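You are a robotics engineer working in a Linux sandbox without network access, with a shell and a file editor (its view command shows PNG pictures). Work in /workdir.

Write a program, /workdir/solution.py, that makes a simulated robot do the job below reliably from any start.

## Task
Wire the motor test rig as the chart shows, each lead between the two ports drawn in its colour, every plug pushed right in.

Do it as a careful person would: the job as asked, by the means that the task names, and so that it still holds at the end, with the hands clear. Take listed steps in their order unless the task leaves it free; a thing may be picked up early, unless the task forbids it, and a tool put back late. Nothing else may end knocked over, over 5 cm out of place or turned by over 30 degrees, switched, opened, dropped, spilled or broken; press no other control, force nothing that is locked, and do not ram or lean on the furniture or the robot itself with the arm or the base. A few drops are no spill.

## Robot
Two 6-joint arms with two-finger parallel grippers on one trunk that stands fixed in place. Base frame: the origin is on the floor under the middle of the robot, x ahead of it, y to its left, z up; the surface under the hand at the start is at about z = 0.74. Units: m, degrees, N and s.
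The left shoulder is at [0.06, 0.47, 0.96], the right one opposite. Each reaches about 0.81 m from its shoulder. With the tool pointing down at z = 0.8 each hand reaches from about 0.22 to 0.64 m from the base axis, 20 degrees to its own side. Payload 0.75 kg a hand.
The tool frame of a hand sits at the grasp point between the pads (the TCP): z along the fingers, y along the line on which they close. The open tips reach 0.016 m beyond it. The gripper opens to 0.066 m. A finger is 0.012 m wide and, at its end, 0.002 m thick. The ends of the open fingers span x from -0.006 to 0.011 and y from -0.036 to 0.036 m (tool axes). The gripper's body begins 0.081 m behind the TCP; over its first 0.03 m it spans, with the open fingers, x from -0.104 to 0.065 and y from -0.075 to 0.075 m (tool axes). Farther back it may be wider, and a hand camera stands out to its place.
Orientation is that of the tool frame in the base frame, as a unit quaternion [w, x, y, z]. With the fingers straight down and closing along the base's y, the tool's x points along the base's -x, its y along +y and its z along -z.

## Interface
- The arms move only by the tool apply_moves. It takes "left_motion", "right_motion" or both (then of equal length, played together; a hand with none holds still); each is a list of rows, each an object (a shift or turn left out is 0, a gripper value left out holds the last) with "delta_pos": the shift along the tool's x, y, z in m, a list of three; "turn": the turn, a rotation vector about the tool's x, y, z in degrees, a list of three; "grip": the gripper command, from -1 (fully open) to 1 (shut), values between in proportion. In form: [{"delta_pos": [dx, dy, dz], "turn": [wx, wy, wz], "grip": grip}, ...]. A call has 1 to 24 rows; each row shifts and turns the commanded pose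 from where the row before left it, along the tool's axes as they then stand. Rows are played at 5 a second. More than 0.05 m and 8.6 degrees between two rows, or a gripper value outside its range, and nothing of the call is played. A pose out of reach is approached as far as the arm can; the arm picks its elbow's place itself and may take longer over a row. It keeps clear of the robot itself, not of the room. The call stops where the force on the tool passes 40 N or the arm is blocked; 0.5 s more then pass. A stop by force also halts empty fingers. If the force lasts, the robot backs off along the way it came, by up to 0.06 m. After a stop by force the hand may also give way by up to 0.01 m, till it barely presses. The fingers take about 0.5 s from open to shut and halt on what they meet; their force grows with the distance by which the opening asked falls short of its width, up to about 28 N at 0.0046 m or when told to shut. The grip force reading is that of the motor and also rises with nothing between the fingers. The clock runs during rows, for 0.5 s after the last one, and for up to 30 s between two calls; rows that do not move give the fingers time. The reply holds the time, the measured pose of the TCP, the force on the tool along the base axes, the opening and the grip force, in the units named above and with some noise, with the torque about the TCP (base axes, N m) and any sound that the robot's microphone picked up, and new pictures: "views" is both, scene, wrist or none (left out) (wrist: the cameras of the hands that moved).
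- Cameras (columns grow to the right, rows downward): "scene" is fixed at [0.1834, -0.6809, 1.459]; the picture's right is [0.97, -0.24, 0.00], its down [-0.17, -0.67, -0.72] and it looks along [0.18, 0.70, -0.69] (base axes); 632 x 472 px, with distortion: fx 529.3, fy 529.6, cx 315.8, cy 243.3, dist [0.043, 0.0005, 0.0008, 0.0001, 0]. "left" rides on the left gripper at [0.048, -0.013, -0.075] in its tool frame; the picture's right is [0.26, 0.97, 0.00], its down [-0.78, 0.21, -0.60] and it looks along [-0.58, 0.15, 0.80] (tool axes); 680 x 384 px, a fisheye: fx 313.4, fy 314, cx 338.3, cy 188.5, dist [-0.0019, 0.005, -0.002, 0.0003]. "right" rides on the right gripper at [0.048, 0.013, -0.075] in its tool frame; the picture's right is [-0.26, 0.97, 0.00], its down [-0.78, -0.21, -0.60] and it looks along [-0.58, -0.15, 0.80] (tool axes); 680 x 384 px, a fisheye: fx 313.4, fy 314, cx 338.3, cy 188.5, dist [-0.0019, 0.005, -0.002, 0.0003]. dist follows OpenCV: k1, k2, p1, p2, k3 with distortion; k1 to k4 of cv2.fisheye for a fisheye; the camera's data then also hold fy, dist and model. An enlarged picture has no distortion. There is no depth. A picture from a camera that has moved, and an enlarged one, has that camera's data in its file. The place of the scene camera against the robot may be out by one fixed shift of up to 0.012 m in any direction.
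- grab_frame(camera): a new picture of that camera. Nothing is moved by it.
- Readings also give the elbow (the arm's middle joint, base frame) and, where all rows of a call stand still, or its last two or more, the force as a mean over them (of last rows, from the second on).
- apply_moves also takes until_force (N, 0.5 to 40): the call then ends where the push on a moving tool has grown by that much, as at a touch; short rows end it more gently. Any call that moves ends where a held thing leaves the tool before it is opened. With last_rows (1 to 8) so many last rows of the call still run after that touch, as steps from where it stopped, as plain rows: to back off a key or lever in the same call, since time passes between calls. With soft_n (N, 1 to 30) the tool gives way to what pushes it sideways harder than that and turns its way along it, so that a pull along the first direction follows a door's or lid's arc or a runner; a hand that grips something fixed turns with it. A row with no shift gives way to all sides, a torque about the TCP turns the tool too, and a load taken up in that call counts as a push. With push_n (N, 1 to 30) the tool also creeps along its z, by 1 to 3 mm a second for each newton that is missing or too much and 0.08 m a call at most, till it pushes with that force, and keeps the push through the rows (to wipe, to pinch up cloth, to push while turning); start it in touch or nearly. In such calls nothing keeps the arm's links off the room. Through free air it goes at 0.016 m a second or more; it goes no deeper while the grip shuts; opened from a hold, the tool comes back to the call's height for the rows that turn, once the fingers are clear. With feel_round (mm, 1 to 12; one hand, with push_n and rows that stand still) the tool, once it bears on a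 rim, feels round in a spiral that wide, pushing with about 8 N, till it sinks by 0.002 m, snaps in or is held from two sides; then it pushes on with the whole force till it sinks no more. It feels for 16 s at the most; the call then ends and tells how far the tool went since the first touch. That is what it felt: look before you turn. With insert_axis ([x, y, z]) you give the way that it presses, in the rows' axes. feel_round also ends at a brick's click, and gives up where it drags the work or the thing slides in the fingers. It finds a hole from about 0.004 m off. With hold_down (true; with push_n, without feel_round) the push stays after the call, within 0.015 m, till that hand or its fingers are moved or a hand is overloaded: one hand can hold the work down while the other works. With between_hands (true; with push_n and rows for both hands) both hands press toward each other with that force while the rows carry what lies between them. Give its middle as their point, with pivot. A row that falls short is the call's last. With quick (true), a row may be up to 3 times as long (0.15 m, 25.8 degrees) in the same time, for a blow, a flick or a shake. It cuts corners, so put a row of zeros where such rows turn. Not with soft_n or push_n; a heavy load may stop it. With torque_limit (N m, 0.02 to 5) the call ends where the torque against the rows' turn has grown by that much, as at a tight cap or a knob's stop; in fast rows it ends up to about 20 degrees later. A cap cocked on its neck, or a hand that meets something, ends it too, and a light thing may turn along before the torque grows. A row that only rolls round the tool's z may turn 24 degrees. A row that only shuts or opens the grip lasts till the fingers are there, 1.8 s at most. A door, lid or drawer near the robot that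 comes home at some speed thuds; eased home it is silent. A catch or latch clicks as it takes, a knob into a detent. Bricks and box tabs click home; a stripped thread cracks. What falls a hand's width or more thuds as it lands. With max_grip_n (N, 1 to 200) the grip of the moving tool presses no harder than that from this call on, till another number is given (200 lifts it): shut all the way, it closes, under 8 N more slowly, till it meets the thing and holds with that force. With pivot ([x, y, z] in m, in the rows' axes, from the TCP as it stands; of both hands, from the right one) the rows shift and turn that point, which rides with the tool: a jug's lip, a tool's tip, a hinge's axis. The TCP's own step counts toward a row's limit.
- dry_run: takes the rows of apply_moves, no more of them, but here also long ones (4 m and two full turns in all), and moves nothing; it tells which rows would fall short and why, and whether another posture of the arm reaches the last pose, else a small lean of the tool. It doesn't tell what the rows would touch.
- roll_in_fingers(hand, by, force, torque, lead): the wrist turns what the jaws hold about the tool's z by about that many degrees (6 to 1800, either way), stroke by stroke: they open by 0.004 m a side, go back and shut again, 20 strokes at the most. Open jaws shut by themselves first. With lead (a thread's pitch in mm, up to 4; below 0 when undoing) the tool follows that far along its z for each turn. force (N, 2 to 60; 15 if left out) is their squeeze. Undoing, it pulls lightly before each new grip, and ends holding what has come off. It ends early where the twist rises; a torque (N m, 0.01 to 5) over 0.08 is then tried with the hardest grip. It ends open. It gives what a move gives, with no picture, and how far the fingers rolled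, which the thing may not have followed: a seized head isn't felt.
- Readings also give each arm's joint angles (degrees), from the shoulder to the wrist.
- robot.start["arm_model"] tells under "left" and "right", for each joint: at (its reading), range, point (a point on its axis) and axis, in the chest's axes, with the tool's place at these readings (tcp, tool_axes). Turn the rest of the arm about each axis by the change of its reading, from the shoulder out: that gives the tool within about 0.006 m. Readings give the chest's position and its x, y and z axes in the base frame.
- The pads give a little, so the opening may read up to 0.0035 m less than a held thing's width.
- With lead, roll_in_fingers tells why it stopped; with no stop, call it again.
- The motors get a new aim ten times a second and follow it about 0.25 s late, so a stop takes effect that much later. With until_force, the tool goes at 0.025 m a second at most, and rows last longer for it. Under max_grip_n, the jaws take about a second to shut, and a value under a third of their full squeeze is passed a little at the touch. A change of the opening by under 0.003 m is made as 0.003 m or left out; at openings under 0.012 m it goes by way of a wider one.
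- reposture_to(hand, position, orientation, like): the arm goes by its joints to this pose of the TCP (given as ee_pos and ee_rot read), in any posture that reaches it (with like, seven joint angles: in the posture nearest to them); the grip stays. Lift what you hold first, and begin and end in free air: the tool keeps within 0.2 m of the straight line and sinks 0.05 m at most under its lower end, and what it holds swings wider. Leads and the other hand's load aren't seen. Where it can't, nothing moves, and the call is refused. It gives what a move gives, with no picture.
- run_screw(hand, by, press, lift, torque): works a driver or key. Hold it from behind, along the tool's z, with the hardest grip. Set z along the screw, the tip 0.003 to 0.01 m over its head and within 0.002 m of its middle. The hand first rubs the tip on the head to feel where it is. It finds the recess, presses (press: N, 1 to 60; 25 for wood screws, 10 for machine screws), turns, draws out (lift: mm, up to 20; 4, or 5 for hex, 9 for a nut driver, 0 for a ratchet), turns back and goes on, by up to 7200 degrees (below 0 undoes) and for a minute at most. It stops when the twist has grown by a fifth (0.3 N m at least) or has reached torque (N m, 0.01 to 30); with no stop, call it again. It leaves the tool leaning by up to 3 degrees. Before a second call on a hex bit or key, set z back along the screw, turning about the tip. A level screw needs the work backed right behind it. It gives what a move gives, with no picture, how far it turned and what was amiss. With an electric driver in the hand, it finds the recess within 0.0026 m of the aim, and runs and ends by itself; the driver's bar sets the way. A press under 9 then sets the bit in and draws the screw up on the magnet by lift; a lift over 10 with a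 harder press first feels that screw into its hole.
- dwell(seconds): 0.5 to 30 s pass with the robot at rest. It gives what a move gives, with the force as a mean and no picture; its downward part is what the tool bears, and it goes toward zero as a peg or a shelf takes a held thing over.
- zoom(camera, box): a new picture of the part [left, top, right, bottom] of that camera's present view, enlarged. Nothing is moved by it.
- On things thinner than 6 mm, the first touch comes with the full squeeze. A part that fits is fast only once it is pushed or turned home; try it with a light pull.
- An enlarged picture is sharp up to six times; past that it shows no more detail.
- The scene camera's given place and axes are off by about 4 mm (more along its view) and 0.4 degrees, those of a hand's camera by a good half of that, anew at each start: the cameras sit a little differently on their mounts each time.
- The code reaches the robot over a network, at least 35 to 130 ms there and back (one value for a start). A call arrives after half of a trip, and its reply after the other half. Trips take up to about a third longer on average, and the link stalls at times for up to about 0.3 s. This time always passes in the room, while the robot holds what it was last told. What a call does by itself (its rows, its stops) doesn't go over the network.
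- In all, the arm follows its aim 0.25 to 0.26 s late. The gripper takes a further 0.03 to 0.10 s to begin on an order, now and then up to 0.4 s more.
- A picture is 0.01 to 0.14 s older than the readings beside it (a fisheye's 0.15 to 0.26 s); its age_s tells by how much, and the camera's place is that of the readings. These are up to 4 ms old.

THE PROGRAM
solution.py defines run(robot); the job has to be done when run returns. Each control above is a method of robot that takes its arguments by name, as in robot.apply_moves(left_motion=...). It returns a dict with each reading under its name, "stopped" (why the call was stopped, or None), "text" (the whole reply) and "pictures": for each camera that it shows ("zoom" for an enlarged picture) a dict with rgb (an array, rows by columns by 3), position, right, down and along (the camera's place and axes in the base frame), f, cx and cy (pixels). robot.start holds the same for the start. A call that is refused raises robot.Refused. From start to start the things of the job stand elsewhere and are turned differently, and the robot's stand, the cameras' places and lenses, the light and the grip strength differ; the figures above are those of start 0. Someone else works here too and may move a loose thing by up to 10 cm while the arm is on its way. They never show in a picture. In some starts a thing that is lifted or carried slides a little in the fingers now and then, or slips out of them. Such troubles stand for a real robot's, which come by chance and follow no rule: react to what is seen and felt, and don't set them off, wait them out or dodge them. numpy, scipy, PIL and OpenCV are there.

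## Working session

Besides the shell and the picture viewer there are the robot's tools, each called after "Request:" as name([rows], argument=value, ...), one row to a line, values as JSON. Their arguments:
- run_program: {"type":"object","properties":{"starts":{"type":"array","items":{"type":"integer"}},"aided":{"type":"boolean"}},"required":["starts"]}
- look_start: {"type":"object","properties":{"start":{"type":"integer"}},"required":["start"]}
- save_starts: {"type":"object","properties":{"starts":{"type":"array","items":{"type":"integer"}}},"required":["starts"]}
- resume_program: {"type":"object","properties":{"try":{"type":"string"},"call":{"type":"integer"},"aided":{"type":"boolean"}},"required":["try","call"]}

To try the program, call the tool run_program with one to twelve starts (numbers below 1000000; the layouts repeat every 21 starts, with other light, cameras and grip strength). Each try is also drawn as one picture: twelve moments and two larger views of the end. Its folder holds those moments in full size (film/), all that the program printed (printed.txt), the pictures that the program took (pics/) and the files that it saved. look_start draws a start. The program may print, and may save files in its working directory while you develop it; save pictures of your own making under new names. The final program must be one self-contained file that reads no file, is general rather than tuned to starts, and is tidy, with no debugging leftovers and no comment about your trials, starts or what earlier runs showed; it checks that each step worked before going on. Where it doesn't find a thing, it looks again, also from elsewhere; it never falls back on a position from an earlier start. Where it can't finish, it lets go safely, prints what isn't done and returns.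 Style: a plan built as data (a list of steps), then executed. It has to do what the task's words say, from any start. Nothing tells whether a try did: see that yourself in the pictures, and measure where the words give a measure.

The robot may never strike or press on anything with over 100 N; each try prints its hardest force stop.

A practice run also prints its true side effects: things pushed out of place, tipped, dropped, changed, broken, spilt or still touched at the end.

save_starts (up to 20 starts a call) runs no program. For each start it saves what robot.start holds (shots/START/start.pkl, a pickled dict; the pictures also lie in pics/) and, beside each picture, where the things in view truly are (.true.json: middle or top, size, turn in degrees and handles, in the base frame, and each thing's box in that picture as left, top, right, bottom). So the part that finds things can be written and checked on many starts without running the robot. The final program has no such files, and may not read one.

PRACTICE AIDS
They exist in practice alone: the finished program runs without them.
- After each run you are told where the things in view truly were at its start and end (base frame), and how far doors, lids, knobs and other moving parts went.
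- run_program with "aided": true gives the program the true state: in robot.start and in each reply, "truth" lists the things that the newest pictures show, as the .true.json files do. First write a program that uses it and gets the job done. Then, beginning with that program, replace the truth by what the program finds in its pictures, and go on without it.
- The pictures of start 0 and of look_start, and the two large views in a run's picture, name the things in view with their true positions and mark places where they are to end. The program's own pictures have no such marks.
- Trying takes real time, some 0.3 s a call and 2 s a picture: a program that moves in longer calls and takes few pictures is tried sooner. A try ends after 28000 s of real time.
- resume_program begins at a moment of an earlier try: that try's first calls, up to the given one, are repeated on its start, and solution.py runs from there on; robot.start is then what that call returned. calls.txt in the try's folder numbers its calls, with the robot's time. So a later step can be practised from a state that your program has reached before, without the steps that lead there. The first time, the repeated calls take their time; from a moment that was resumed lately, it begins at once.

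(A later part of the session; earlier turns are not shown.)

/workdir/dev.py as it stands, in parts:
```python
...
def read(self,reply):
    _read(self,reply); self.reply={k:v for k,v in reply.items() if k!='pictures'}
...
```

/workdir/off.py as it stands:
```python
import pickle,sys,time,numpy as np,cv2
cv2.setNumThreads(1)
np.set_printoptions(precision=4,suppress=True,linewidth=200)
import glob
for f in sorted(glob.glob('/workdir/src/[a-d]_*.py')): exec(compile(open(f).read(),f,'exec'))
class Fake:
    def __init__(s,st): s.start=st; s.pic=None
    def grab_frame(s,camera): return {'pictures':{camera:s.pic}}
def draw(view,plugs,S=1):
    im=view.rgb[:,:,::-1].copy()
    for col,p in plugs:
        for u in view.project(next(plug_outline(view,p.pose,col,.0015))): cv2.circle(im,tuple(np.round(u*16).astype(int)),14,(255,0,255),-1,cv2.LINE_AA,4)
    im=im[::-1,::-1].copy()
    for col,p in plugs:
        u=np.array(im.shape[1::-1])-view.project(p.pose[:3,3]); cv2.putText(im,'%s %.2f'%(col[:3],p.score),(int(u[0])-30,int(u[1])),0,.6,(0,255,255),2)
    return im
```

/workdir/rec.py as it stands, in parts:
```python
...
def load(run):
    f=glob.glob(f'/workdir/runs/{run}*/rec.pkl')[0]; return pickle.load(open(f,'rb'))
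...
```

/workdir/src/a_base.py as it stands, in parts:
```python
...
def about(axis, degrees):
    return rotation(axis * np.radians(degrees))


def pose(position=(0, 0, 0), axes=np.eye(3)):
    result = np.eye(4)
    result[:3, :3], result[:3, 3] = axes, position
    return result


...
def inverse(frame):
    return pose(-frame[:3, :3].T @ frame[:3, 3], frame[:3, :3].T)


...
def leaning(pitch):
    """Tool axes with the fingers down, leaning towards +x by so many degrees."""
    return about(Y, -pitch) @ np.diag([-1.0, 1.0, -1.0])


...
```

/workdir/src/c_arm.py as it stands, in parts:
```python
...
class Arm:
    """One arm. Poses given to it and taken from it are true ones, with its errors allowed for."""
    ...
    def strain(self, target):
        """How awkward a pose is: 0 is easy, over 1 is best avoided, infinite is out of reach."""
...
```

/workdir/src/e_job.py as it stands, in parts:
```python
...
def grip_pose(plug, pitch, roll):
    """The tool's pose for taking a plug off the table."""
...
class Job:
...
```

View /workdir/start0/pics/000_scene.png

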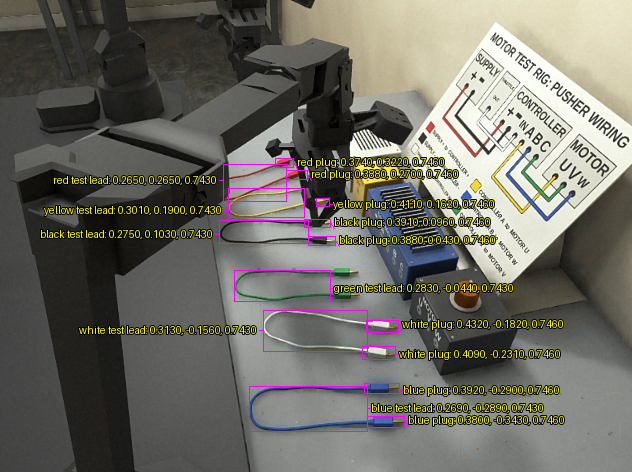

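```bash
cd /workdir && cat runs/009_start0/printed.txt | cut -c1-220; echo; cat runs/009_start3/printed.txt | cut -c1-220; cat plot.py truth.py
```

```text
[4] right [ 0.   0.1 -0.4  3.  -0.   2.5] [ 0.4  0.6 -0.4] [ 0.4786 -0.0184  0.0079]
[9] left [-1.3 -0.6  0.7  2.3  0.8  0. ] [-0.2  1.3  0.3] [ 0.4819 -0.0256  0.0045]
[17] red [378.9 270.2 744.6] 16 0.87; [363.7 322.2 744.9] 17 0.85;
[17] black [380.8  48.2 744.6] -21 0.86; [382.7  99.2 744.4] -17 0.96;
[17] white [ 402.6 -226.5  745.3] -25 0.95; [ 427.  -177.5  745.2] -25 0.97;
[17] yellow [401.6 163.6 745.1] 2 0.94; [420.9 215.9 745.1] 0 0.93;
[17] green [385.1 -96.6 744.5] -14 0.95; [399.3 -44.9 744.4] -15 0.96;
[17] blue [ 372.8 -338.6  744.7] -13 0.94; [ 384.8 -287.5  744.6] -14 0.92;
[17] --- black 1 0.0 left 20 0
[20] hold [ 1.9  0.4 13.6] [-0.1 19.3 -0.2] 0.0109
[21] 0.018 tip [-18.6  -0.8   0.1] rot [-0.3  0.2  0.1] F [-5.1  4.4  1.3] gap 0.0109 -> tip [-18.9  -1.9  -0.2] rot [-0.3  0.4 -0.2] F [-5.1  4.4  1.3] gap 0.0109 [1]
[22] 0.009 tip [-9.9 -0.2 -0.7] rot [-0.   0.5  0.3] F [-3.7  1.9  1.5] gap 0.0109 -> tip [-10.2  -0.4  -0.8] rot [-0.1  0.3  0.1] F [-3.7  1.9  1.5] gap 0.0109 [1]
[23] 0.003 tip [-4.3 -0.1  0.1] rot [-0.3  0.   0.1] F [-5.8  4.6  1.1] gap 0.0109 -> tip [-4.5 -0.3 -0. ] rot [-0.4  0.1  0.1] F [-5.8  4.6  1.1] gap 0.0109 [1]
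[23] push 4.0 tip [ 3.4 -0.1 -0.7] rot [-0.2  0.3  0.3] F [-5.9  5.   1.4] gap 0.0109  []
[23] push 8.0 tip [ 5.8  0.3 -0.5] rot [-0.1  0.6  0.6] F [-9.2  6.2  3.3] gap 0.0109  []
[24] push 15.0 tip [10.9  0.4 -0.5] rot [-0.1  0.7  0.7] F [-13.4   7.2   6. ] gap 0.0109  []
[24] push 22.0 tip [13.3  0.1 -2.1] rot [0.1 1.2 0.8] F [-25.1  12.1  10.9] gap 0.0109  []
[25] SETBACK the left arm was stopped: stopped in row 7 (left hand): the force on the tool passed its limit at 40 N (the readings are from after the stop); the commanded pose is now the measured one time: 91.1
left_ee_pos: [0.4639, 0.2163, 0.7971]
left_ee_rot: [0.162, 0.017, 0.987, 0.009]
left_contact_force: [-3.6, 2.4, 3.8]
left_wrist_torque: [-0.11, -0.13, -0.1]
left_finger_gap: 0.0109
left_finger_force: 28.3
left_joint angles: [37.0, 30.6, 0.0, 101.7, -20.7, 34.8, 50.7]
left_elbow: [0.2229, 
[26] --- green 10 0.0 right 20 0
[29] hold [ 1.8 -0.3 13.3] [ 0.1 19.   0.7] 0.0109
[30] 0.018 tip [-18.2   0.9   0.5] rot [ 0.2  0.1 -0.2] F [-5.8 -5.3  1.8] gap 0.0109 -> tip [-18.1   1.4   0.3] rot [0.2 0.2 0.1] F [-5.8 -5.3  1.8] gap 0.0109 [10]
[31] 0.009 tip [-9.6  0.3 -0.4] rot [ 0.   0.2 -0. ] F [-6.  -3.7  0.9] gap 0.0109 -> tip [-9.5  0.8 -0.1] rot [0.1 0.3 0.2] F [-6.  -3.7  0.9] gap 0.0109 [10]
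[32] 0.003 tip [-2.6 -1.   0.2] rot [ 0.3 -0.1 -0.3] F [-3.  -1.9  1.5] gap 0.0109 -> tip [-3.4 -0.2  0.3] rot [ 0.3 -0.1 -0.2] F [-3.  -1.9  1.5] gap 0.0109 [10]
[32] push 4.0 tip [ 1.9  0.6 -1. ] rot [0.  0.1 0. ] F [-6.9 -5.  -0.1] gap 0.0109  []
[32] push 8.0 tip [ 4.6  0.8 -0.9] rot [ 0.   0.3 -0.1] F [-12.6  -5.8   4.1] gap 0.0109  []
[33] push 15.0 tip [ 9.6 -0.  -0.9] rot [-0.2  0.6 -0.4] F [-13.4  -6.7   6.8] gap 0.0109  []
[33] push 22.0 tip [15.2  0.3 -1.8] rot [-0.3  1.  -0.5] F [-13.5  -4.9   5.4] gap 0.0109  []
[34] push 29.0 tip [16.6  0.2 -2.9] rot [-0.6  1.7 -0.6] F [-32.1 -14.3  14.7] gap 0.0109  []
[34] SETBACK the right arm was stopped: stopped in row 7 (right hand): the force on the tool passed its limit at 40 N (the readings are from after the stop); the commanded pose is now the measured one time: 126.5
left_ee_pos: [0.3351, 0.402, 0.9863]
left_ee_rot: [0.024, 0.011, 1.0, 0.01]
left_contact_force: [2.8, 0.1, 1.2]
left_wrist_torque: [0.0, 0.15, 0.01]
left_finger_gap: 0.0658
left_finger_force: 0.0
left_joint angles: [15.2, -13.8, 0.0, 119.3, -1.9, 72.3, 14.4]
left_elbow: [0.0471, 0.474, 1
[35] --- red 0 0.054291310043165175 left 20 0
[38] hold [ 2.8  0.4 13.5] [ 0.  19.3 -0.1] 0.0109
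[39] 0.018 tip [-18.4  -0.1  -0.5] rot [-0.2 -0.2  0.3] F [-5.2  4.3  1.1] gap 0.0109 -> tip [-20.   -1.   -1.1] rot [-0.1  0.4  0.2] F [-5.2  4.3  1.1] gap 0.0109 [0]
[40] 0.009 tip [-10.3   0.3   0.6] rot [0.1 0.2 0. ] F [-5.6  3.7  1.7] gap 0.0109 -> tip [-11.2   0.3   0.2] rot [ 0.2  0.2 -0.1] F [-5.6  3.7  1.7] gap 0.0109 [0]
[41] 0.003 tip [-3.1 -0.7  0.1] rot [-0.3 -0.1  0.3] F [-5.9  3.9  1.6] gap 0.0109 -> tip [-3.2 -0.5  0.1] rot [-0.2 -0.2  0.4] F [-5.9  3.9  1.6] gap 0.0109 [0]
[41] push 4.0 tip [ 3.8  0.3 -0.3] rot [-0.2 -0.2  0.4] F [-7.8  4.3  2.8] gap 0.0109  []
[41] push 8.0 tip [ 5.8 -0.1 -0.3] rot [-0.3  0.   0.4] F [-11.3   4.    4. ] gap 0.0109  []
[42] push 15.0 tip [11.1  0.4 -0.6] rot [-0.1  0.2  0.6] F [-14.7   5.7   7.7] gap 0.0109  []
[42] push 22.0 tip [13.6  0.4 -2.1] rot [0.  1.2 0.4] F [-25.    8.6  11.1] gap 0.0109  []
[43] push 29.0 tip [18.  -0.3 -2.9] rot [0.2 1.7 0.2] F [-29.7   9.4  15.4] gap 0.0109  []
[43] SETBACK the left arm was stopped: stopped in row 6 (left hand): the force on the tool passed its limit at 40 N (the readings are from after the stop); the commanded pose is now the measured one time: 159.9
left_ee_pos: [0.4701, 0.257, 0.796]
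left_ee_rot: [0.161, 0.024, 0.987, 0.005]
left_contact_force: [-2.3, 0.5, 6.3]
left_wrist_torque: [-0.04, -0.03, -0.04]
left_finger_gap: 0.0109
left_finger_force: 28.2
left_joint angles: [31.6, 28.1, 0.0, 106.6, -18.9, 30.8, 43.9]
left_elbow: [0.2252, 
[44] --- blue 11 0.1301612199764267 right 20 0
[47] hold [ 2.7 -0.3 14. ] [-0.2 19.  -1.4] 0.0109
[48] 0.018 tip [-19.3  -0.5  -1.6] rot [ 0.1  0.4 -0.1] F [-5.9 -2.8  1.6] gap 0.0109 -> tip [-19.   -0.4  -0.8] rot [ 0.   0.4 -0.2] F [-5.9 -2.8  1.6] gap 0.0109 [11]
[49] 0.009 tip [-10.2  -0.2  -0.1] rot [-0.1  0.  -0.1] F [-5.8 -3.5  1.1] gap 0.0109 -> tip [-9.8 -0.3  0.6] rot [-0.2  0.2 -0.2] F [-5.8 -3.5  1.1] gap 0.0109 [11]
[50] 0.003 tip [-2.4  0.   0.3] rot [ 0.5  0.1 -0.3] F [-6.  -3.3  3.8] gap 0.0109 -> tip [-2.2  0.   0.8] rot [ 0.5  0.1 -0.3] F [-6.  -3.3  3.8] gap 0.0109 [11]
[50] push 4.0 tip [ 2.6 -0.1 -0.4] rot [ 0.5  0.1 -0.1] F [-6.2 -3.6  0.7] gap 0.0109  []
[50] push 8.0 tip [ 5.   0.  -0.8] rot [ 0.3  0.1 -0.1] F [-10.3  -3.2   3.6] gap 0.0109  []
[51] push 15.0 tip [ 9.9  0.4 -0.9] rot [ 0.2  0.7 -0.1] F [-16.   -6.2   6. ] gap 0.0109  []
[51] push 22.0 tip [11.5  0.7 -2.4] rot [ 0.1  1.7 -0.6] F [-25.4  -9.8  11.5] gap 0.0109  []
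[52] SETBACK the right arm was stopped: stopped in row 7 (right hand): the force on the tool passed its limit at 40 N (the readings are from after the stop); the commanded pose is now the measured one time: 190.9
left_ee_pos: [0.336, 0.3997, 0.9872]
left_ee_rot: [0.023, 0.016, 1.0, 0.008]
left_contact_force: [2.5, -1.4, 1.0]
left_wrist_torque: [0.03, 0.15, 0.02]
left_finger_gap: 0.0658
left_finger_force: 0.0
left_joint angles: [15.4, -13.6, 0.0, 118.8, -1.7, 72.5, 14.0]
left_elbow: [0.0479, 0.473
[53] --- yellow 2 0.0 left 20 0
[56] hold [ 1.3  0.3 13.1] [-0.2 18.4 -0.9] 0.0109
[57] 0.018 tip [-18.4   0.7  -0.1] rot [ 0.1 -0.1  0.1] F [-5.3  5.5  1.5] gap 0.0109 -> tip [-19.5   0.5  -0.6] rot [0.3 0.  0. ] F [-5.3  5.5  1.5] gap 0.0109 [2]
[58] 0.009 tip [-7.8  0.4 -0. ] rot [-0.  -0.1 -0.1] F [-0.1  0.1  2.1] gap 0.0109 -> tip [-8.8  0.2 -0.7] rot [ 0.2  0.2 -0.2] F [-0.1  0.1  2.1] gap 0.0109 [2]
[59] 0.003 tip [-3.2  0.  -0.3] rot [-0.4 -0.1 -0.2] F [-5.3  4.5  2. ] gap 0.0109 -> tip [-3.1  0.1 -0.2] rot [-0.3 -0.3 -0.1] F [-5.3  4.5  2. ] gap 0.0109 [2]
[59] push 4.0 tip [ 1.7 -1.  -0.9] rot [-0.3  0.1  0. ] F [-9.8  8.7  2.9] gap 0.0109  []
[59] push 8.0 tip [ 1.9 -1.  -1.1] rot [-0.2  0.6  0.4] F [-16.   11.5   7. ] gap 0.0109  []
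[60] push 15.0 tip [ 2.8 -1.4 -3.6] rot [0.1 1.7 1. ] F [-17.7   8.9   9.6] gap 0.0112  []
[60] push 22.0 tip [ 4.6 -1.  -9.3] rot [0.7 2.4 0.9] F [-23.4  13.9   7.1] gap 0.0112  []
[61] push 29.0 tip [  9.4  -0.3 -14. ] rot [0.9 3.1 1. ] F [-27.1  15.1   3.2] gap 0.0112  []
[61] push 36.0 tip [ 13.1  -0.2 -18.3] rot [1.2 3.6 1.2] F [-30.3  19.1   1.9] gap 0.0112  []
[61] SETBACK the left arm was stopped: stopped in row 13 (left hand): the force on the tool passed its limit at 40 N (the readings are from after the stop); the commanded pose is now the measured one time: 230.3
left_ee_pos: [0.4623, 0.1214, 0.782]
left_ee_rot: [0.139, 0.019, 0.99, 0.012]
left_contact_force: [-0.3, 0.4, 0.0]
left_wrist_torque: [-0.16, -0.01, -0.01]
left_finger_gap: 0.0109
left_finger_force: 28.1
left_joint angles: [45.4, 42.3, 0.0, 81.8, -16.7, 46.5, 53.6]
left_elbow: [0.2329, 0
[62] --- white 9 0.0 right 20 0
[63] SETBACK the white plug is not where it was seen time: 241.1
left_ee_pos: [0.3378, 0.3998, 0.985]
left_ee_rot: [0.019, 0.022, 1.0, 0.007]
left_contact_force: [4.1, -2.4, -0.6]
left_wrist_torque: [0.0, -0.21, 0.0]
left_finger_gap: 0.0661
left_finger_force: 0.1
left_joint angles: [15.0, -12.9, 0.0, 118.6, -1.3, 72.4, 12.7]
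left_elbow: [0.0511, 0.472

[4] right [-0.   0.  -0.1 -0.1 -0.5 -1.4] [-0.1  0.2 -0. ] [ 0.5365  0.0728 -0.0033]
[9] left [-0.9 -0.5  0.5  1.5  1.4  2.1] [-0.8  0.3  0.9] [0.5305 0.0759 0.0092]
[17] red [381.4 426.8 744.7] 25 0.97; [402.4 366.  744.3] 26 0.95;
[17] black [455.4 167.7 745.1] 11 0.94; [445.4 220.6 744.7] 11 0.95;
[17] white [475.8 -76.1 745.2] 18 0.95; [459.8 -24.5 745.4] 17 0.94;
[17] yellow [478.1 269.7 745.6] -14 0.92; [452.  329.4 745. ] -20 0.96;
[17] green [421.4  23.4 744.9] -20 0.96; [440.1  73.4 744.6] -20 0.92;
[17] blue [ 382.4 -219.8  744.5] 33 0.94; [ 351.6 -174.2  745.6] 32 0.83;
[17] --- black 1 0.013888776927129734 left 20 0
[20] hold [ 3.4  0.3 15. ] [ 0.  19.8  0.2] 0.0108
[21] 0.018 tip [-19.2  -2.5  -1.2] rot [-0.4  0.2 -0.3] F [-7.   2.7  1.3] gap 0.0108 -> tip [-19.5  -2.2  -2.1] rot [-0.3  0.3 -0. ] F [-7.   2.7  1.3] gap 0.0108 [1]
[22] 0.009 tip [-10.3  -0.9  -1. ] rot [-0.6  0.3  0.2] F [-6.6  1.   1.7] gap 0.0108 -> tip [-10.7  -0.6  -1.2] rot [-0.3  0.2  0.3] F [-6.6  1.   1.7] gap 0.0108 [1]
[23] 0.003 tip [-4.  -0.8 -1.2] rot [-0.4  0.1  0.2] F [-6.3  2.  -0.6] gap 0.0108 -> tip [-4.  -0.2 -1.2] rot [-0.3  0.1  0.2] F [-6.3  2.  -0.6] gap 0.0108 [1]
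[23] push 4.0 tip [ 3.  -0.9 -0.1] rot [-0.3  0.2  0.1] F [-7.1  2.7  1.5] gap 0.0108  []
[23] push 8.0 tip [ 5.6 -0.1 -0.8] rot [-0.4  0.3  0.2] F [-10.5   3.7   4. ] gap 0.0108  []
[24] push 15.0 tip [11.4 -0.3 -1. ] rot [-0.2  0.8  0.3] F [-13.7   4.3   6.6] gap 0.0108  []
[24] push 22.0 tip [13.8 -0.1 -2.1] rot [-0.2  1.6  0.8] F [-24.6   7.4  10.6] gap 0.0108  []
[25] push 29.0 tip [18.   0.3 -3.3] rot [0.  2.  0.2] F [-34.5   8.6  15.7] gap 0.0108  []
[25] SETBACK the left arm was stopped: stopped in row 6 (left hand): the force on the tool passed its limit at 40 N (the readings are from after the stop); the commanded pose is now the measured one time: 96.8
left_ee_pos: [0.5194, 0.3202, 0.7997]
left_ee_rot: [0.16, 0.027, 0.987, 0.004]
left_contact_force: [-3.3, 0.2, 7.7]
left_wrist_torque: [0.05, -0.03, -0.04]
left_finger_gap: 0.0108
left_finger_force: 32.8
left_joint angles: [20.7, 29.9, 0.0, 102.2, -12.3, 31.3, 27.1]
left_elbow: [0.2481, 0
[26] --- green 10 1.9339063414155364 right 20 8
[29] hold [ 2.8 -0.2 15. ] [ 0.2 19.1  1.2] 0.0108
[30] 0.018 tip [-19.5  -2.   -0.1] rot [ 0.2  0.2 -0.1] F [-7.2 -6.5  2. ] gap 0.0108 -> tip [-19.2  -1.9  -1. ] rot [0.1 0.3 0.1] F [-7.2 -6.5  2. ] gap 0.0108 [10]
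[31] 0.009 tip [-10.8  -0.9  -0.8] rot [-0.2  0.2 -0.1] F [-7.4 -6.7  1.8] gap 0.0108 -> tip [-10.8  -0.8  -1.5] rot [-0.3  0.5 -0.1] F [-7.4 -6.7  1.8] gap 0.0108 [10]
[32] 0.003 tip [-2.2 -0.7 -0.5] rot [-0.1  0.  -0.2] F [-7.  -6.2  1.4] gap 0.0108 -> tip [-1.7 -0.3 -0.8] rot [-0.1 -0.1 -0.1] F [-7.  -6.2  1.4] gap 0.0108 [10]
[32] push 4.0 tip [ 2.8 -0.4 -0.4] rot [ 0.1  0.1 -0.1] F [-8.1 -6.6  0.7] gap 0.0108  []
[32] push 8.0 tip [ 4.3  0.4 -0.6] rot [ 0.1  0.5 -0.3] F [-12.3  -8.5   4. ] gap 0.0108  []
[33] push 15.0 tip [10.7  0.1 -0.6] rot [-0.1  0.6 -0.3] F [-13.8  -9.7   3.5] gap 0.0108  []
[33] push 22.0 tip [13.5 -0.1 -1.1] rot [-0.4  1.4 -0.8] F [-24.2 -15.6   8.2] gap 0.0108  []
[34] push 29.0 tip [17.8  0.1 -2. ] rot [-0.3  1.6 -0.5] F [-23.9 -13.1  13.5] gap 0.0108  []
[34] SETBACK the right arm was stopped: stopped in row 6 (right hand): the force on the tool passed its limit at 40 N (the readings are from after the stop); the commanded pose is now the measured one time: 132.8
left_ee_pos: [0.3329, 0.4032, 0.9842]
left_ee_rot: [0.024, 0.024, 0.999, 0.008]
left_contact_force: [0.7, -0.7, -0.6]
left_wrist_torque: [0.03, -0.1, 0.01]
left_finger_gap: 0.0657
left_finger_force: 0.1
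left_joint angles: [14.9, -14.3, 0.0, 120.1, -1.7, 71.7, 12.6]
left_elbow: [0.0441, 0
[35] --- red 0 0.4092454885123967 left 15 0
[38] hold [ 4.   0.2 13.8] [-0.1 15.1 -0.7] 0.0108
[39] 0.018 tip [-18.5  -0.4  -0.8] rot [-0.2  0.  -0. ] F [-6.7  1.3  1.5] gap 0.0108 -> tip [-18.4  -0.3  -0.8] rot [-0.2  0.1  0.1] F [-6.7  1.3  1.5] gap 0.0108 [0]
[40] 0.009 tip [-8.9 -0.6 -0.9] rot [-0.3  0.  -0. ] F [-5.7  1.2  1.9] gap 0.0108 -> tip [-9.2 -0.6 -0.9] rot [-0.2  0.1 -0.1] F [-5.7  1.2  1.9] gap 0.0108 [0]
[41] 0.003 tip [-3.8 -1.3 -0.2] rot [-0.   0.3 -0.2] F [-7.   1.9  1.3] gap 0.0108 -> tip [-4.1 -1.2 -0.2] rot [-0.   0.2 -0.3] F [-7.   1.9  1.3] gap 0.0108 [0]
[41] push 4.0 tip [ 2.5 -0.8 -0.2] rot [ 0.  -0.1 -0.1] F [-6.3  1.5  2.1] gap 0.0108  []
[41] push 8.0 tip [ 5.6 -0.1 -0.7] rot [0.1 0.1 0. ] F [-9.4  2.2  2.4] gap 0.0108  []
[42] push 15.0 tip [11.1  0.1 -0.7] rot [0.3 0.5 0.2] F [-13.3   2.7   5.4] gap 0.0108  []
[42] push 22.0 tip [13.5  0.2 -1.3] rot [0.5 1.5 0.3] F [-25.2   4.9  10.6] gap 0.0108  []
[43] push 29.0 tip [18.1  0.3 -3. ] rot [0.6 1.9 0.3] F [-33.2   6.2  15.1] gap 0.0108  []
[43] SETBACK the left arm was stopped: stopped in row 6 (left hand): the force on the tool passed its limit at 42 N (the readings are from after the stop); the commanded pose is now the measured one time: 169.0
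left_ee_pos: [0.5216, 0.3616, 0.7992]
left_ee_rot: [0.119, 0.034, 0.992, 0.013]
left_contact_force: [-7.9, 2.3, 8.1]
left_wrist_torque: [-0.52, -0.84, -0.16]
left_finger_gap: 0.0108
left_finger_force: 33.2
left_joint angles: [15.1, 30.2, 0.0, 100.7, -7.6, 36.5, 16.8]
left_elbow: [0.255, 
[44] --- blue 11 0.40060240627222965 right 15 0
[47] hold [ 2.5 -0.2 13.1] [ 0.3 14.2  1.2] 0.0108
[48] 0.018 tip [-19.5   1.   -0.9] rot [-0.   0.2  0.1] F [-6.7 -5.6  1.4] gap 0.0108 -> tip [-19.6   1.7  -0.2] rot [ 0.1 -1.8  1.1] F [-6.7 -5.6  1.4] gap 0.0108 [11]
[49] 0.009 tip [-9.9  0.4  0.6] rot [ 0.4 -0.1 -0.2] F [-6.9 -5.3  1.5] gap 0.0108 -> tip [-9.4  0.4  0.1] rot [ 0.5  0.1 -0.1] F [-6.9 -5.3  1.5] gap 0.0108 [11]
[50] 0.003 tip [-3.3  0.8  1.1] rot [ 0.4  0.1 -0.2] F [-7.6 -6.   0.7] gap 0.0108 -> tip [-3.   1.1  0.8] rot [ 0.5 -0.2 -0.2] F [-7.6 -6.   0.7] gap 0.0108 [11]
[50] push 4.0 tip [1.9 0.4 0.5] rot [-0.1  0.2  0.1] F [-8.4 -4.8  0.9] gap 0.0108  []
[50] push 8.0 tip [ 5.6 -0.  -0.8] rot [-0.5  0.4  0.2] F [-12.4  -6.5   0.2] gap 0.0108  []
[51] push 15.0 tip [10.7 -0.1 -1.1] rot [-0.5  1.  -0.3] F [-12.2  -7.8   2.9] gap 0.0108  []
[51] push 22.0 tip [16.9  0.3 -1. ] rot [-0.3  1.  -0.2] F [-16.5  -9.5   4.5] gap 0.0108  []
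[52] SETBACK the right arm was stopped: stopped in row 5 (right hand): the force on the tool passed its limit at 40 N (the readings are from after the stop); the commanded pose is now the measured one time: 203.5
left_ee_pos: [0.3307, 0.4009, 0.9852]
left_ee_rot: [0.023, 0.024, 0.999, 0.007]
left_contact_force: [-0.7, -0.4, -0.6]
left_wrist_torque: [0.01, -0.08, 0.0]
left_finger_gap: 0.0657
left_finger_force: 0.0
left_joint angles: [15.4, -14.6, 0.0, 120.1, -1.5, 72.1, 13.0]
left_elbow: [0.0431, 
[53] --- yellow 2 0.21082797348183 left 15 0
[56] hold [ 2.7  0.1 13.2] [ 0.3 14.2  0.1] 0.0108
[57] 0.018 tip [-20.    0.4  -0.6] rot [ 0.7  0.  -0.1] F [-5.8  3.7  0.5] gap 0.0108 -> tip [-20.1   0.6  -0.7] rot [ 0.7 -0.2 -0.1] F [-5.8  3.7  0.5] gap 0.0108 [2]
[58] SETBACK the yellow plug is not seen in the fingers time: 227.3
left_ee_pos: [0.4913, 0.2253, 0.8001]
left_ee_rot: [0.132, 0.029, 0.991, 0.01]
left_contact_force: [-7.4, 4.3, 1.6]
left_wrist_torque: [-0.1, -0.16, -0.05]
left_finger_gap: 0.0108
left_finger_force: 33.1
left_joint angles: [33.1, 33.6, 0.0, 94.2, -13.5, 40.5, 39.0]
left_elbow: [0.2409, 0
[59] --- white 9 0.13663419929615786 right 20 0
[62] hold [ 3.6 -0.  16.8] [-0.2 19.4  0.5] 0.0108
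[63] 0.018 tip [-17.9   1.7   3.1] rot [ 6.  -0.2 -0.1] F [-5.2 -5.6  1.8] gap 0.0108 -> tip [-16.9   1.3   3. ] rot [ 6.2 -0.2 -0.1] F [-5.2 -5.6  1.8] gap 0.0108 [9]
[64] 0.009 tip [-10.2   0.8   2.3] rot [ 5.8  0.1 -0.2] F [-6.5 -7.3  1.9] gap 0.0108 -> tip [-9.8  0.9  1.8] rot [ 5.8  0.2 -0. ] F [-6.5 -7.3  1.9] gap 0.0108 [9]
[65] 0.003 tip [-2.9  0.7  3.4] rot [ 5.2 -0.4  0.5] F [-5.  -4.7  1.6] gap 0.0108 -> tip [-2.4  0.4  2.9] rot [ 5.3 -0.7  0.5] F [-5.  -4.7  1.6] gap 0.0108 [9]
[65] push 4.0 tip [1.  3.6 2.8] rot [ 5.5 -0.1  0.1] F [-8.5 -6.2  1.1] gap 0.0108  []
[65] push 8.0 tip [1.3 4.8 1.5] rot [5.5 0.4 0.2] F [-13.9  -7.8   2.6] gap 0.0108  []
[66] push 15.0 tip [ 1.8  8.5 -0.8] rot [5.3 1.2 0.5] F [-22.6 -11.5   4.7] gap 0.0108  []
[66] push 22.0 tip [ 1.8 12.1 -4.1] rot [5.  2.1 0.8] F [-29.3 -13.    6.3] gap 0.0108  []
[67] push 29.0 tip [ 2.3 15.8 -6.8] rot [5.4 2.8 0.8] F [-32.  -14.    7.8] gap 0.0108  []
[67] SETBACK the right arm was stopped: stopped in row 13 (right hand): the force on the tool passed its limit at 40 N (the readings are from after the stop); the commanded pose is now the measured one time: 268.0
left_ee_pos: [0.3325, 0.3993, 0.9846]
left_ee_rot: [0.022, 0.03, 0.999, -0.001]
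left_contact_force: [0.5, 0.6, -0.6]
left_wrist_torque: [0.02, -0.13, 0.03]
left_finger_gap: 0.066
left_finger_force: 0.1
left_joint angles: [14.9, -14.2, 0.0, 119.9, -0.5, 71.9, 11.4]
left_elbow: [0.0453, 0.
import cv2,numpy as np
COL=[(200,0,0),(0,0,220),(0,150,0),(0,150,200),(180,0,180),(120,120,0),(0,0,0)]
def panel(series,title='',W=300,H=220,dots=False):
    im=np.full((H,W,3),255,np.uint8)
    X=np.concatenate([np.asarray(s[0],float) for s in series]);Y=np.concatenate([np.asarray(s[1],float) for s in series])
    x0,x1,y0,y1=X.min(),X.max()+1e-9,Y.min(),Y.max()+1e-9
    f=lambda x,y:np.c_[40+(np.asarray(x)-x0)/(x1-x0)*(W-50),H-20-(np.asarray(y)-y0)/(y1-y0)*(H-40)].astype(np.int32)
    if y0<0<y1: cv2.polylines(im,[f([x0,x1],[0,0])],False,(200,200,200))
    for i,s in enumerate(series):
        p=f(s[0],s[1])
        if not dots: cv2.polylines(im,[p],False,COL[i%7],1,cv2.LINE_AA)
        for a in p: cv2.circle(im,tuple(map(int,a)),2 if dots else 1,COL[i%7],-1)
    t=lambda s,p:cv2.putText(im,s,p,0,.38,(0,0,0),1,cv2.LINE_AA)
    t(title,(60,12));t(f'{y1:.2f}',(0,24));t(f'{y0:.2f}',(0,H-20));t(f'{x0:.2f}',(35,H-5));t(f'{x1:.2f}',(W-45,H-5))
    return im
def grid(ims,cols,out=None):
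    H=max(i.shape[0] for i in ims);W=max(i.shape[1] for i in ims)
    M=np.zeros((H*((len(ims)+cols-1)//cols),W*cols,3),np.uint8)
    for k,i in enumerate(ims): M[k//cols*H:k//cols*H+i.shape[0],k%cols*W:k%cols*W+i.shape[1]]=i
    if out: cv2.imwrite(out,M)
    return M
import glob,json,numpy as np
def truth(s):
    th={}
    for f in glob.glob(f'shots/{s}/pics/*.true.json'):
        for t in json.load(open(f))['things']:
            if 'plug' in t['name']: th[tuple(t['centre'])]=(t['name'].split()[0],np.array(t['centre']),np.radians(t['yaw']+90))
    return list(th.values())
```

```bash
cd /workdir && cat > t.py <<'E'
from rec import *
for run in ('009_start0','009_start3'):
    st,R,M=load(run); arms={n:Arm(Fake(st),n) for n in('left','right')}
    print(run)
    for i,m in enumerate(M):
        r=m['reply']
        if i<22: continue
        print(i,m['arm'][0],m['by'][-2:],m['n'],np.degrees(m['q']-m['qc']).round(2),''.join('+' if x else '-' for x in m['rising']),np.round(r[m['arm']+'_contact_force'],0),r.get('heard'),'STOP' if r['stopped'] else '') if (r.get('heard') or r['stopped'] or (run[-1]=='3' and 100<i<135)) else None
E
python3 t.py | cut -c1-170
```

```text
009_start0
36 l ['experiment', 'move'] 6 [0. 0. 0. 0. 0. 0.] -+---- [-4.  2.  4.] None STOP
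54 r ['experiment', 'move'] 5 [ 0.65 -0.33  0.69  1.14  0.97  0.12] -+-++- [-14.  -5.   5.] snap 
56 r ['experiment', 'move'] 7 [0. 0. 0. 0. 0. 0.] -+---- [-0.  1.  6.] None STOP
75 l ['experiment', 'move'] 6 [ 0.75 -0.85  1.41  1.3   0.98 -0.08] -+---- [-30.   9.  15.] snap 
76 l ['experiment', 'move'] 6 [0. 0. 0. 0. 0. 0.] -+---- [-2.  0.  6.] None STOP
95 r ['experiment', 'move'] 6 [0. 0. 0. 0. 0. 0.] -+---- [-0.  1.  7.] None STOP
116 l ['experiment', 'move'] 12 [0. 0. 0. 0. 0. 0.] ------ [-0.  0.  0.] None STOP
009_start3
37 l ['experiment', 'move'] 5 [ 0.42 -0.87  1.16  2.04  1.76 -1.19] -+---- [-34.   9.  16.] snap 
38 l ['experiment', 'move'] 6 [0. 0. 0. 0. 0. 0.] -+---- [-3.  0.  8.] None STOP
57 r ['experiment', 'move'] 5 [ 0.99 -0.65  1.24  0.95  1.71  0.68] -+---- [-24. -13.  14.] snap 
58 r ['experiment', 'move'] 6 [0. 0. 0. 0. 0. 0.] -+---- [-2.  2.  6.] None STOP
78 l ['experiment', 'move'] 6 [ 0.26 -0.74  1.45  0.08  1.13  0.08] -+-+-- [-33.   6.  15.] snap 
79 l ['experiment', 'move'] 6 [0. 0. 0. 0. 0. 0.] -+-+-- [-8.  2.  8.] None STOP
98 r ['experiment', 'move'] 4 [ 0.37 -0.56  1.02  0.77  0.46  0.32] -+---- [-16. -10.   4.] snap 
99 r ['experiment', 'move'] 4 [0. 0. 0. 0. 0. 0.] -+--+- [-4. -2.  5.] None STOP
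101 r ['experiment', 'move'] 2 [-0.19  1.36  0.15  0.14 -0.58 -0.22] +-+-++ [ 8.  7. -3.] None 
102 r ['experiment', 'grip'] 0 [-0.17  1.27  0.28  0.14 -0.62 -0.19] +-+-++ [ 9.  7. -2.] None 
103 r ['travel', 'move'] 14 [-0.52  0.22  0.25  0.71 -0.91 -0.89] --+++- [6. 3. 1.] None 
104 l ['travel', 'move'] 12 [-0.04 -0.01 -0.07 -0.84 -0.3   0.73] +++--+ [1. 0. 3.] None 
105 l ['pick', 'move'] 3 [ 0.13 -0.24  0.65 -1.   -0.28  0.8 ] -+-+-- [-6.  3.  3.] None 
106 l ['pick', 'move'] 3 [ 0.14 -0.19  0.57 -1.06 -0.32  0.98] -+-+-- [-5.  3.  3.] None 
107 l ['settle', 'move'] 2 [ 0.03 -0.16  0.5  -0.73 -0.31  0.36] -+-+-- [-5.  2.  4.] None 
108 l ['pick', 'grip'] 0 [-0.01 -0.14  0.4  -0.65 -0.64  0.5 ] -+-+-- [-4.  2.  2.] None 
109 l ['pick', 'move'] 4 [ 0.06  1.7   0.74 -0.98 -0.82  0.99] ---++- [ 3. -1. -5.] None 
110 l ['travel', 'move'] 7 [-0.12 -0.51  0.44 -1.07 -0.65  1.01] +++--+ [ 1. -0.  3.] None 
111 l ['experiment', 'move'] 2 [ 0.3  -0.45  0.97 -1.37 -0.74  1.08] -+-++- [-6.  4.  0.] None 
112 l ['experiment', 'move'] 2 [ 0.19 -0.46  0.83 -0.83 -0.32  0.8 ] -+-++- [-7.  4.  2.] None 
113 l ['experiment', 'grip'] 0 [-0.07 -0.37  0.76 -0.65 -0.45  0.54] -+-++- [-5.  3.  1.] None 
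114 l ['experiment', 'move'] 2 [-0.1   1.56  0.46 -0.97 -0.63  0.53] +-++++ [ 8. -3. -4.] None 
115 l ['experiment', 'grip'] 0 [-0.01  1.46  0.55 -0.99 -0.6   0.62] +-++++ [ 6. -4. -3.] None 
116 l ['travel', 'move'] 12 [-0.15  0.32  0.85  0.02 -1.18 -0.17] --+++- [ 6. -2.  1.] None 
117 r ['travel', 'move'] 19 [-0.01 -0.62 -0.73 -0.38  0.58  0.01] +++--+ [2. 2. 2.] None 
118 r ['pick', 'move'] 3 [ 0.01 -0.81  0.5  -0.52  0.1   0.3 ] -+-+-- [-7. -8.  3.] None 
119 r ['pick', 'move'] 4 [-0.06 -0.61 -0.34 -0.39 -0.04  0.07] -+++-+ [0. 1. 3.] None 
120 r ['settle', 'move'] 3 [-0.12 -0.77 -0.02 -0.75 -0.27  0.16] ++++-+ [-1. -1.  2.] None 
121 r ['settle', 'move'] 1 [-0.21 -0.71  0.4  -0.53 -0.31  0.2 ] ++-++- [-6. -7.  1.] None 
122 r ['pick', 'grip'] 0 [-0.14 -0.67  0.32 -0.74 -0.24  0.27] ++-++- [-6. -7.  2.] None 
123 r ['pick', 'move'] 3 [-0.21  1.81  0.12 -0.29 -0.16  0.14] +--++- [ 2.  2. -5.] None 
124 r ['travel', 'move'] 6 [-0.15 -0.78 -0.48  0.01  0.27 -0.15] -++--+ [0. 1. 2.] None 
125 r ['experiment', 'move'] 2 [ 0.02 -0.69  0.14 -0.41 -0.23  0.42] -+-++- [-5. -6.  2.] None 
126 r ['experiment', 'move'] 2 [ 0.06 -0.78  0.33 -0.18 -0.15  0.47] -+-++- [-6. -7.  2.] None 
127 r ['experiment', 'move'] 2 [ 0.15 -0.8   0.37 -0.43 -0.1   0.15] -+--+- [-5. -5.  2.] None 
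128 r ['experiment', 'move'] 3 [ 0.55 -0.79  0.47 -0.26 -0.06  0.64] -+-++- [-8. -6.  1.] None 
129 r ['experiment', 'move'] 3 [ 0.79 -0.89  0.76  0.13  0.08  0.54] -+-++- [-14.  -8.   3.] None 
130 r ['experiment', 'move'] 5 [ 1.33 -0.84  0.9   0.67  0.55  0.41] -+-++- [-23. -12.   5.] None 
131 r ['experiment', 'move'] 8 [ 1.9  -0.63  0.87  1.21  1.24  0.31] -+--+- [-29. -13.   6.] None 
132 r ['experiment', 'move'] 10 [ 2.35 -0.79  1.55  1.87  1.25  0.53] -+---- [-32. -14.   8.] None 
133 r ['experiment', 'move'] 13 [0. 0. 0. 0. 0. 0.] -+---- [ 0.  0. -0.] None STOP
134 r ['experiment', 'grip'] 0 [ 0.02 -0.02  0.03 -0.21  0.    0.13] -+---- [-2. -2. -0.] None 
```

```bash
cd /workdir && python3 rec.py 009_start0 2 1.0 1,6,2,7 nomarks && cat shots/0/pics/*scene*.true.json | python3 -c "
import json,sys
for t in json.load(sys.stdin)['things']: print({k:v for k,v in t.items() if k!='box'}) if 'plug' not in t['name'] else 0" | cut -c1-250; ls shots/0/pics
```

```text
{'name': 'red test lead', 'centre': [0.265, 0.265, 0.743], 'corners': [[0.204, 0.226, 0.742], [0.361, 0.262, 0.746], [0.346, 0.314, 0.746], [0.195, 0.266, 0.742]], 'top_z': 0.746}
{'name': 'black test lead', 'centre': [0.275, 0.103, 0.743], 'corners': [[0.361, 0.054, 0.746], [0.364, 0.104, 0.746], [0.213, 0.141, 0.742], [0.201, 0.099, 0.742]], 'top_z': 0.746}
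{'name': 'white test lead', 'centre': [0.313, -0.156, 0.743], 'corners': [[0.384, -0.219, 0.746], [0.407, -0.17, 0.746], [0.26, -0.107, 0.742], [0.239, -0.142, 0.742]], 'top_z': 0.746}
{'name': 'yellow test lead', 'centre': [0.301, 0.19, 0.743], 'corners': [[0.382, 0.161, 0.746], [0.401, 0.214, 0.746], [0.237, 0.213, 0.742], [0.228, 0.172, 0.742]], 'top_z': 0.746}
{'name': 'blue test lead', 'centre': [0.269, -0.289, 0.743], 'corners': [[0.352, -0.336, 0.746], [0.364, -0.284, 0.746], [0.203, -0.254, 0.742], [0.195, -0.296, 0.742]], 'top_z': 0.746}
{'name': 'green test lead', 'centre': [0.283, -0.044, 0.743], 'corners': [[0.364, -0.093, 0.746], [0.378, -0.041, 0.746], [0.222, -0.005, 0.742], [0.207, -0.044, 0.742]], 'top_z': 0.746}
000_left.json
000_left.png
000_left.true.json
000_right.json
000_right.png
000_right.true.json
000_scene.json
000_scene.png
000_scene.true.json
```

View /workdir/v/a.png

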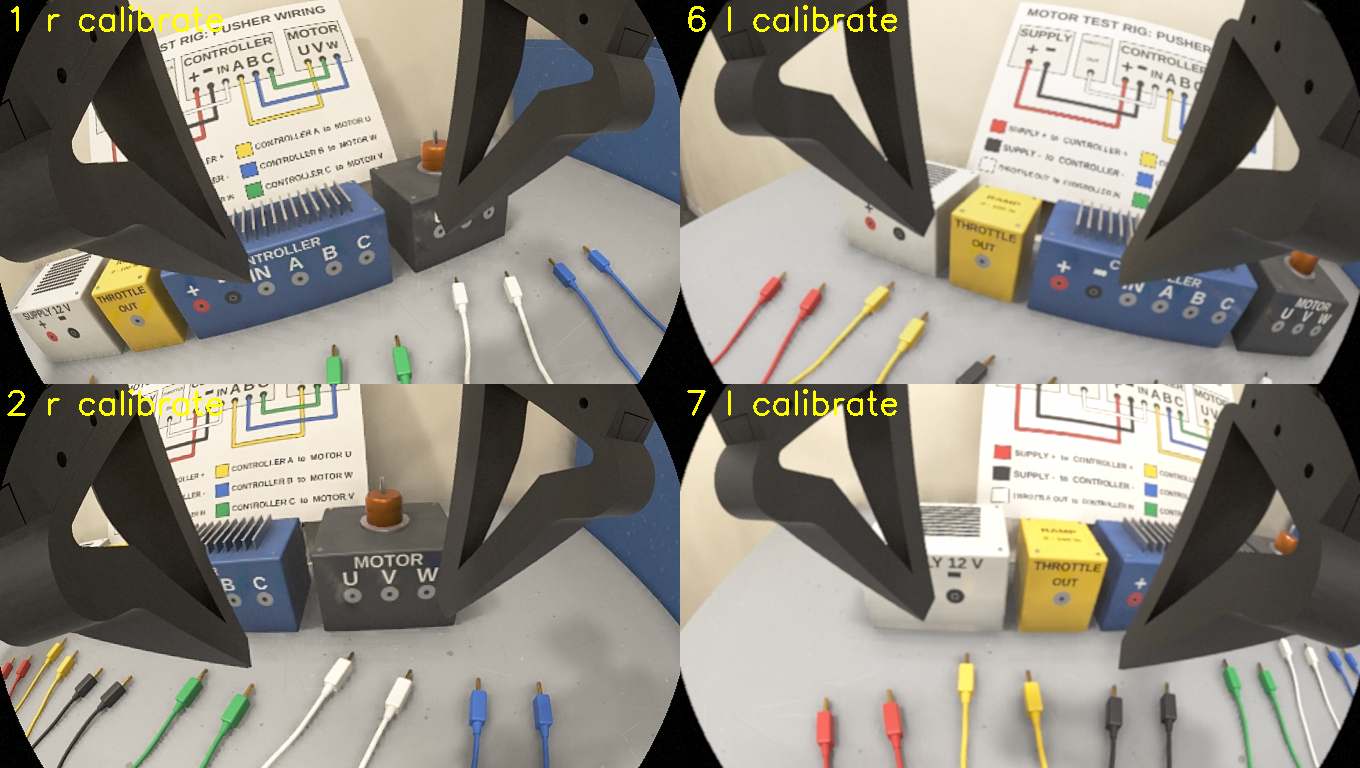

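```bash
cd /workdir && cat > t.py <<'E'
from rec import *
exec(open('src/e_job.py').read())
for s in (0,3):
    st=pickle.load(open(f'shots/{s}/start.pkl','rb')); job=Job(Fake(st)); L,R=job.arms
    print('limits',np.degrees(L.limits).round().tolist(),L.pivots[1],R.pivots[1])
def ch(v): return '#' if v==np.inf else str(min(9,int(v*2)))
ys=np.arange(.16,-.17,-.02)
for hd in (0,-30,30):
  print('heading',hd,'y from .16 to -.16, left arm')
  for x in np.arange(.48,.21,-.03):
    print('%.2f'%x,'  '.join(''.join(ch(L.strain(grip_pose(pose([x,y,.746],about(Z,hd)),p,0))) for y in ys) for p in (20,30,10)))
print('port reach, left arm, y from .16')
for face in(.483,.533):
  for roll in (0,12,24,36,48):
    o=[]
    for p in (20,30,10):
        hold=inverse(grip_pose(pose([0,0,.746]),p,0))@pose([0,0,.746])
        o.append(''.join(ch(L.strain(pose([face-.014,y,.785],about(X,-roll))@inverse(hold))) for y in ys))
    print(face,'%2d'%roll,*o)
print('headings -180..180 step 20')
for x,y in((.4,.3),(.4,.1),(.3,.1),(.25,.3),(.25,0),(.45,.5)):
    print(x,y,*[''.join(ch(L.strain(grip_pose(pose([x,y,.746],about(Z,h)),p,0))) for h in range(-180,181,20)) for p in(20,10,0)])
print('chart look')
for x,y,z,p,yaw in itertools.product((.3,.36),(.05,.15),(.95,1.05),(55,70),(0,-20)):
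    t=pose([x,y,z],about(Z,yaw)@leaning(p)); print(x,y,z,p,yaw,round(L.strain(t),2),end=' | ')
E
python3 t.py
```

```text
limits [[-175.0, 175.0], [-104.0, 70.0], [2.0, 178.0], [-175.0, 175.0], [-105.0, 126.0], [-175.0, 175.0]] [0.06   0.4699 0.9598] [ 0.06   -0.4701  0.9598]
limits [[-175.0, 175.0], [-104.0, 70.0], [2.0, 178.0], [-175.0, 175.0], [-105.0, 126.0], [-175.0, 175.0]] [0.0603 0.4698 0.96  ] [ 0.0599 -0.4702  0.96  ]
heading 0 y from .16 to -.16, left arm
0.48 000000013########  0000000013#######  0000012##########
0.45 0000000013#######  00000000013######  000000024########
0.42 00000000013######  00000000002######  0000000024#######
0.39 000000000024#####  000000000002#####  00000000024######
0.36 000000000012#####  0000000000013####  00000000002######
0.33 0000000000013####  0000000000002####  000000000013#####
0.30 0000000000002####  00000000000013###  0000000000013####
0.27 00000000000013###  00000000000013###  0000000000002####
0.24 00000000000013###  00000000000002###  00000000000014###
0.21 00000000000002###  00000000000002###  00000000000013###
heading -30 y from .16 to -.16, left arm
0.48 0000000012#######  321100000013#####  00000013#########
0.45 00000000012######  3321100000013####  000000012########
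0.42 000000000012#####  43211000000013###  0000000012#######
0.39 0000000000013####  33211000000002###  00000000012######
0.36 10000000000013###  322110000000002##  000000000012#####
0.33 11000000000002###  2211100000000013#  0000000000013####
0.30 110000000000013##  1111000000000002#  0000000000002####
0.27 110000000000002##  1100000000000002#  00000000000013###
0.24 1100000000000013#  00000000000000013  00000000000002###
0.21 1000000000000013#  00000000000000013  000000000000013##
heading 30 y from .16 to -.16, left arm
0.48 0000024##########  0000013##########  000012###########
0.45 00000013#########  00000013#########  00000024#########
0.42 000000014########  00000002#########  000000024########
0.39 0000000024#######  000000002########  0000000024#######
0.36 0000000012#######  0000000013#######  0000000002#######
0.33 00000000013######  0000000002#######  00000000013######
0.30 00000000002######  00000000013######  000000000013#####
0.27 000000000013#####  00000000002######  000000000002#####
0.24 000000000012#####  00000000002######  0000000000014####
0.21 000000000002#####  000000000013#####  0000000000013####
port reach, left arm, y from .16
0.483  0 000000012######## 0000000012####### 00000023#########
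0.483 12 00000000012###### 100000000012##### 0000000013#######
0.483 24 1111000000012#### 76543211000013### 000000000013#####
0.483 36 011122221110013## 1223999654321113# 00000000000013###
0.483 48 0000000011222223# 00000001223996544 000000000000002##
0.533  0 0000013########## 000000024######## 00012############
0.533 12 000000012######## 00000000024###### 00000124#########
0.533 24 00000000012###### 543221000012##### 0000000123#######
0.533 36 0000000000013#### 22345555432113### 000000000123#####
0.533 48 00000000001112### 000001123456555## 0000000000012####
headings -180..180 step 20
0.4 0.3 #####003310000####0 #####000000000####0 #####000000000####0
0.4 0.1 #####000000000###10 #####000000000###00 #####000000000###00
0.3 0.1 #####011000000##000 #####000000000##000 #####000000000##000
0.25 0.3 #####139310000###00 #####133210000###00 #####000000000###00
0.25 0 #####000000001##200 #####000000000##000 #####000000000#0000
0.45 0.5 #####000132000##### #####000000000##### #####000000000#####
chart look
0.3 0.05 0.95 55 0 0.0 | 0.3 0.05 0.95 55 -20 0.0 | 0.3 0.05 0.95 70 0 0.0 | 0.3 0.05 0.95 70 -20 0.0 | 0.3 0.05 1.05 55 0 0.0 | 0.3 0.05 1.05 55 -20 0.0 | 0.3 0.05 1.05 70 0 0.0 | 0.3 0.05 1.05 70 -20 0.0 | 0.3 0.15 0.95 55 0 0.0 | 0.3 0.15 0.95 55 -20 0.0 | 0.3 0.15 0.95 70 0 0.0 | 0.3 0.15 0.95 70 -20 0.0 | 0.3 0.15 1.05 55 0 0.0 | 0.3 0.15 1.05 55 -20 0.0 | 0.3 0.15 1.05 70 0 0.0 | 0.3 0.15 1.05 70 -20 0.0 | 0.36 0.05 0.95 55 0 0.0 | 0.36 0.05 0.95 55 -20 0.0 | 0.36 0.05 0.95 70 0 0.0 | 0.36 0.05 0.95 70 -20 0.0 | 0.36 0.05 1.05 55 0 0.0 | 0.36 0.05 1.05 55 -20 0.0 | 0.36 0.05 1.05 70 0 0.0 | 0.36 0.05 1.05 70 -20 0.0 | 0.36 0.15 0.95 55 0 0.0 | 0.36 0.15 0.95 55 -20 0.0 | 0.36 0.15 0.95 70 0 0.0 | 0.36 0.15 0.95 70 -20 0.0 | 0.36 0.15 1.05 55 0 0.0 | 0.36 0.15 1.05 55 -20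 0.0 | 0.36 0.15 1.05 70 0 0.0 | 0.36 0.15 1.05 70 -20 0.0 | 
```

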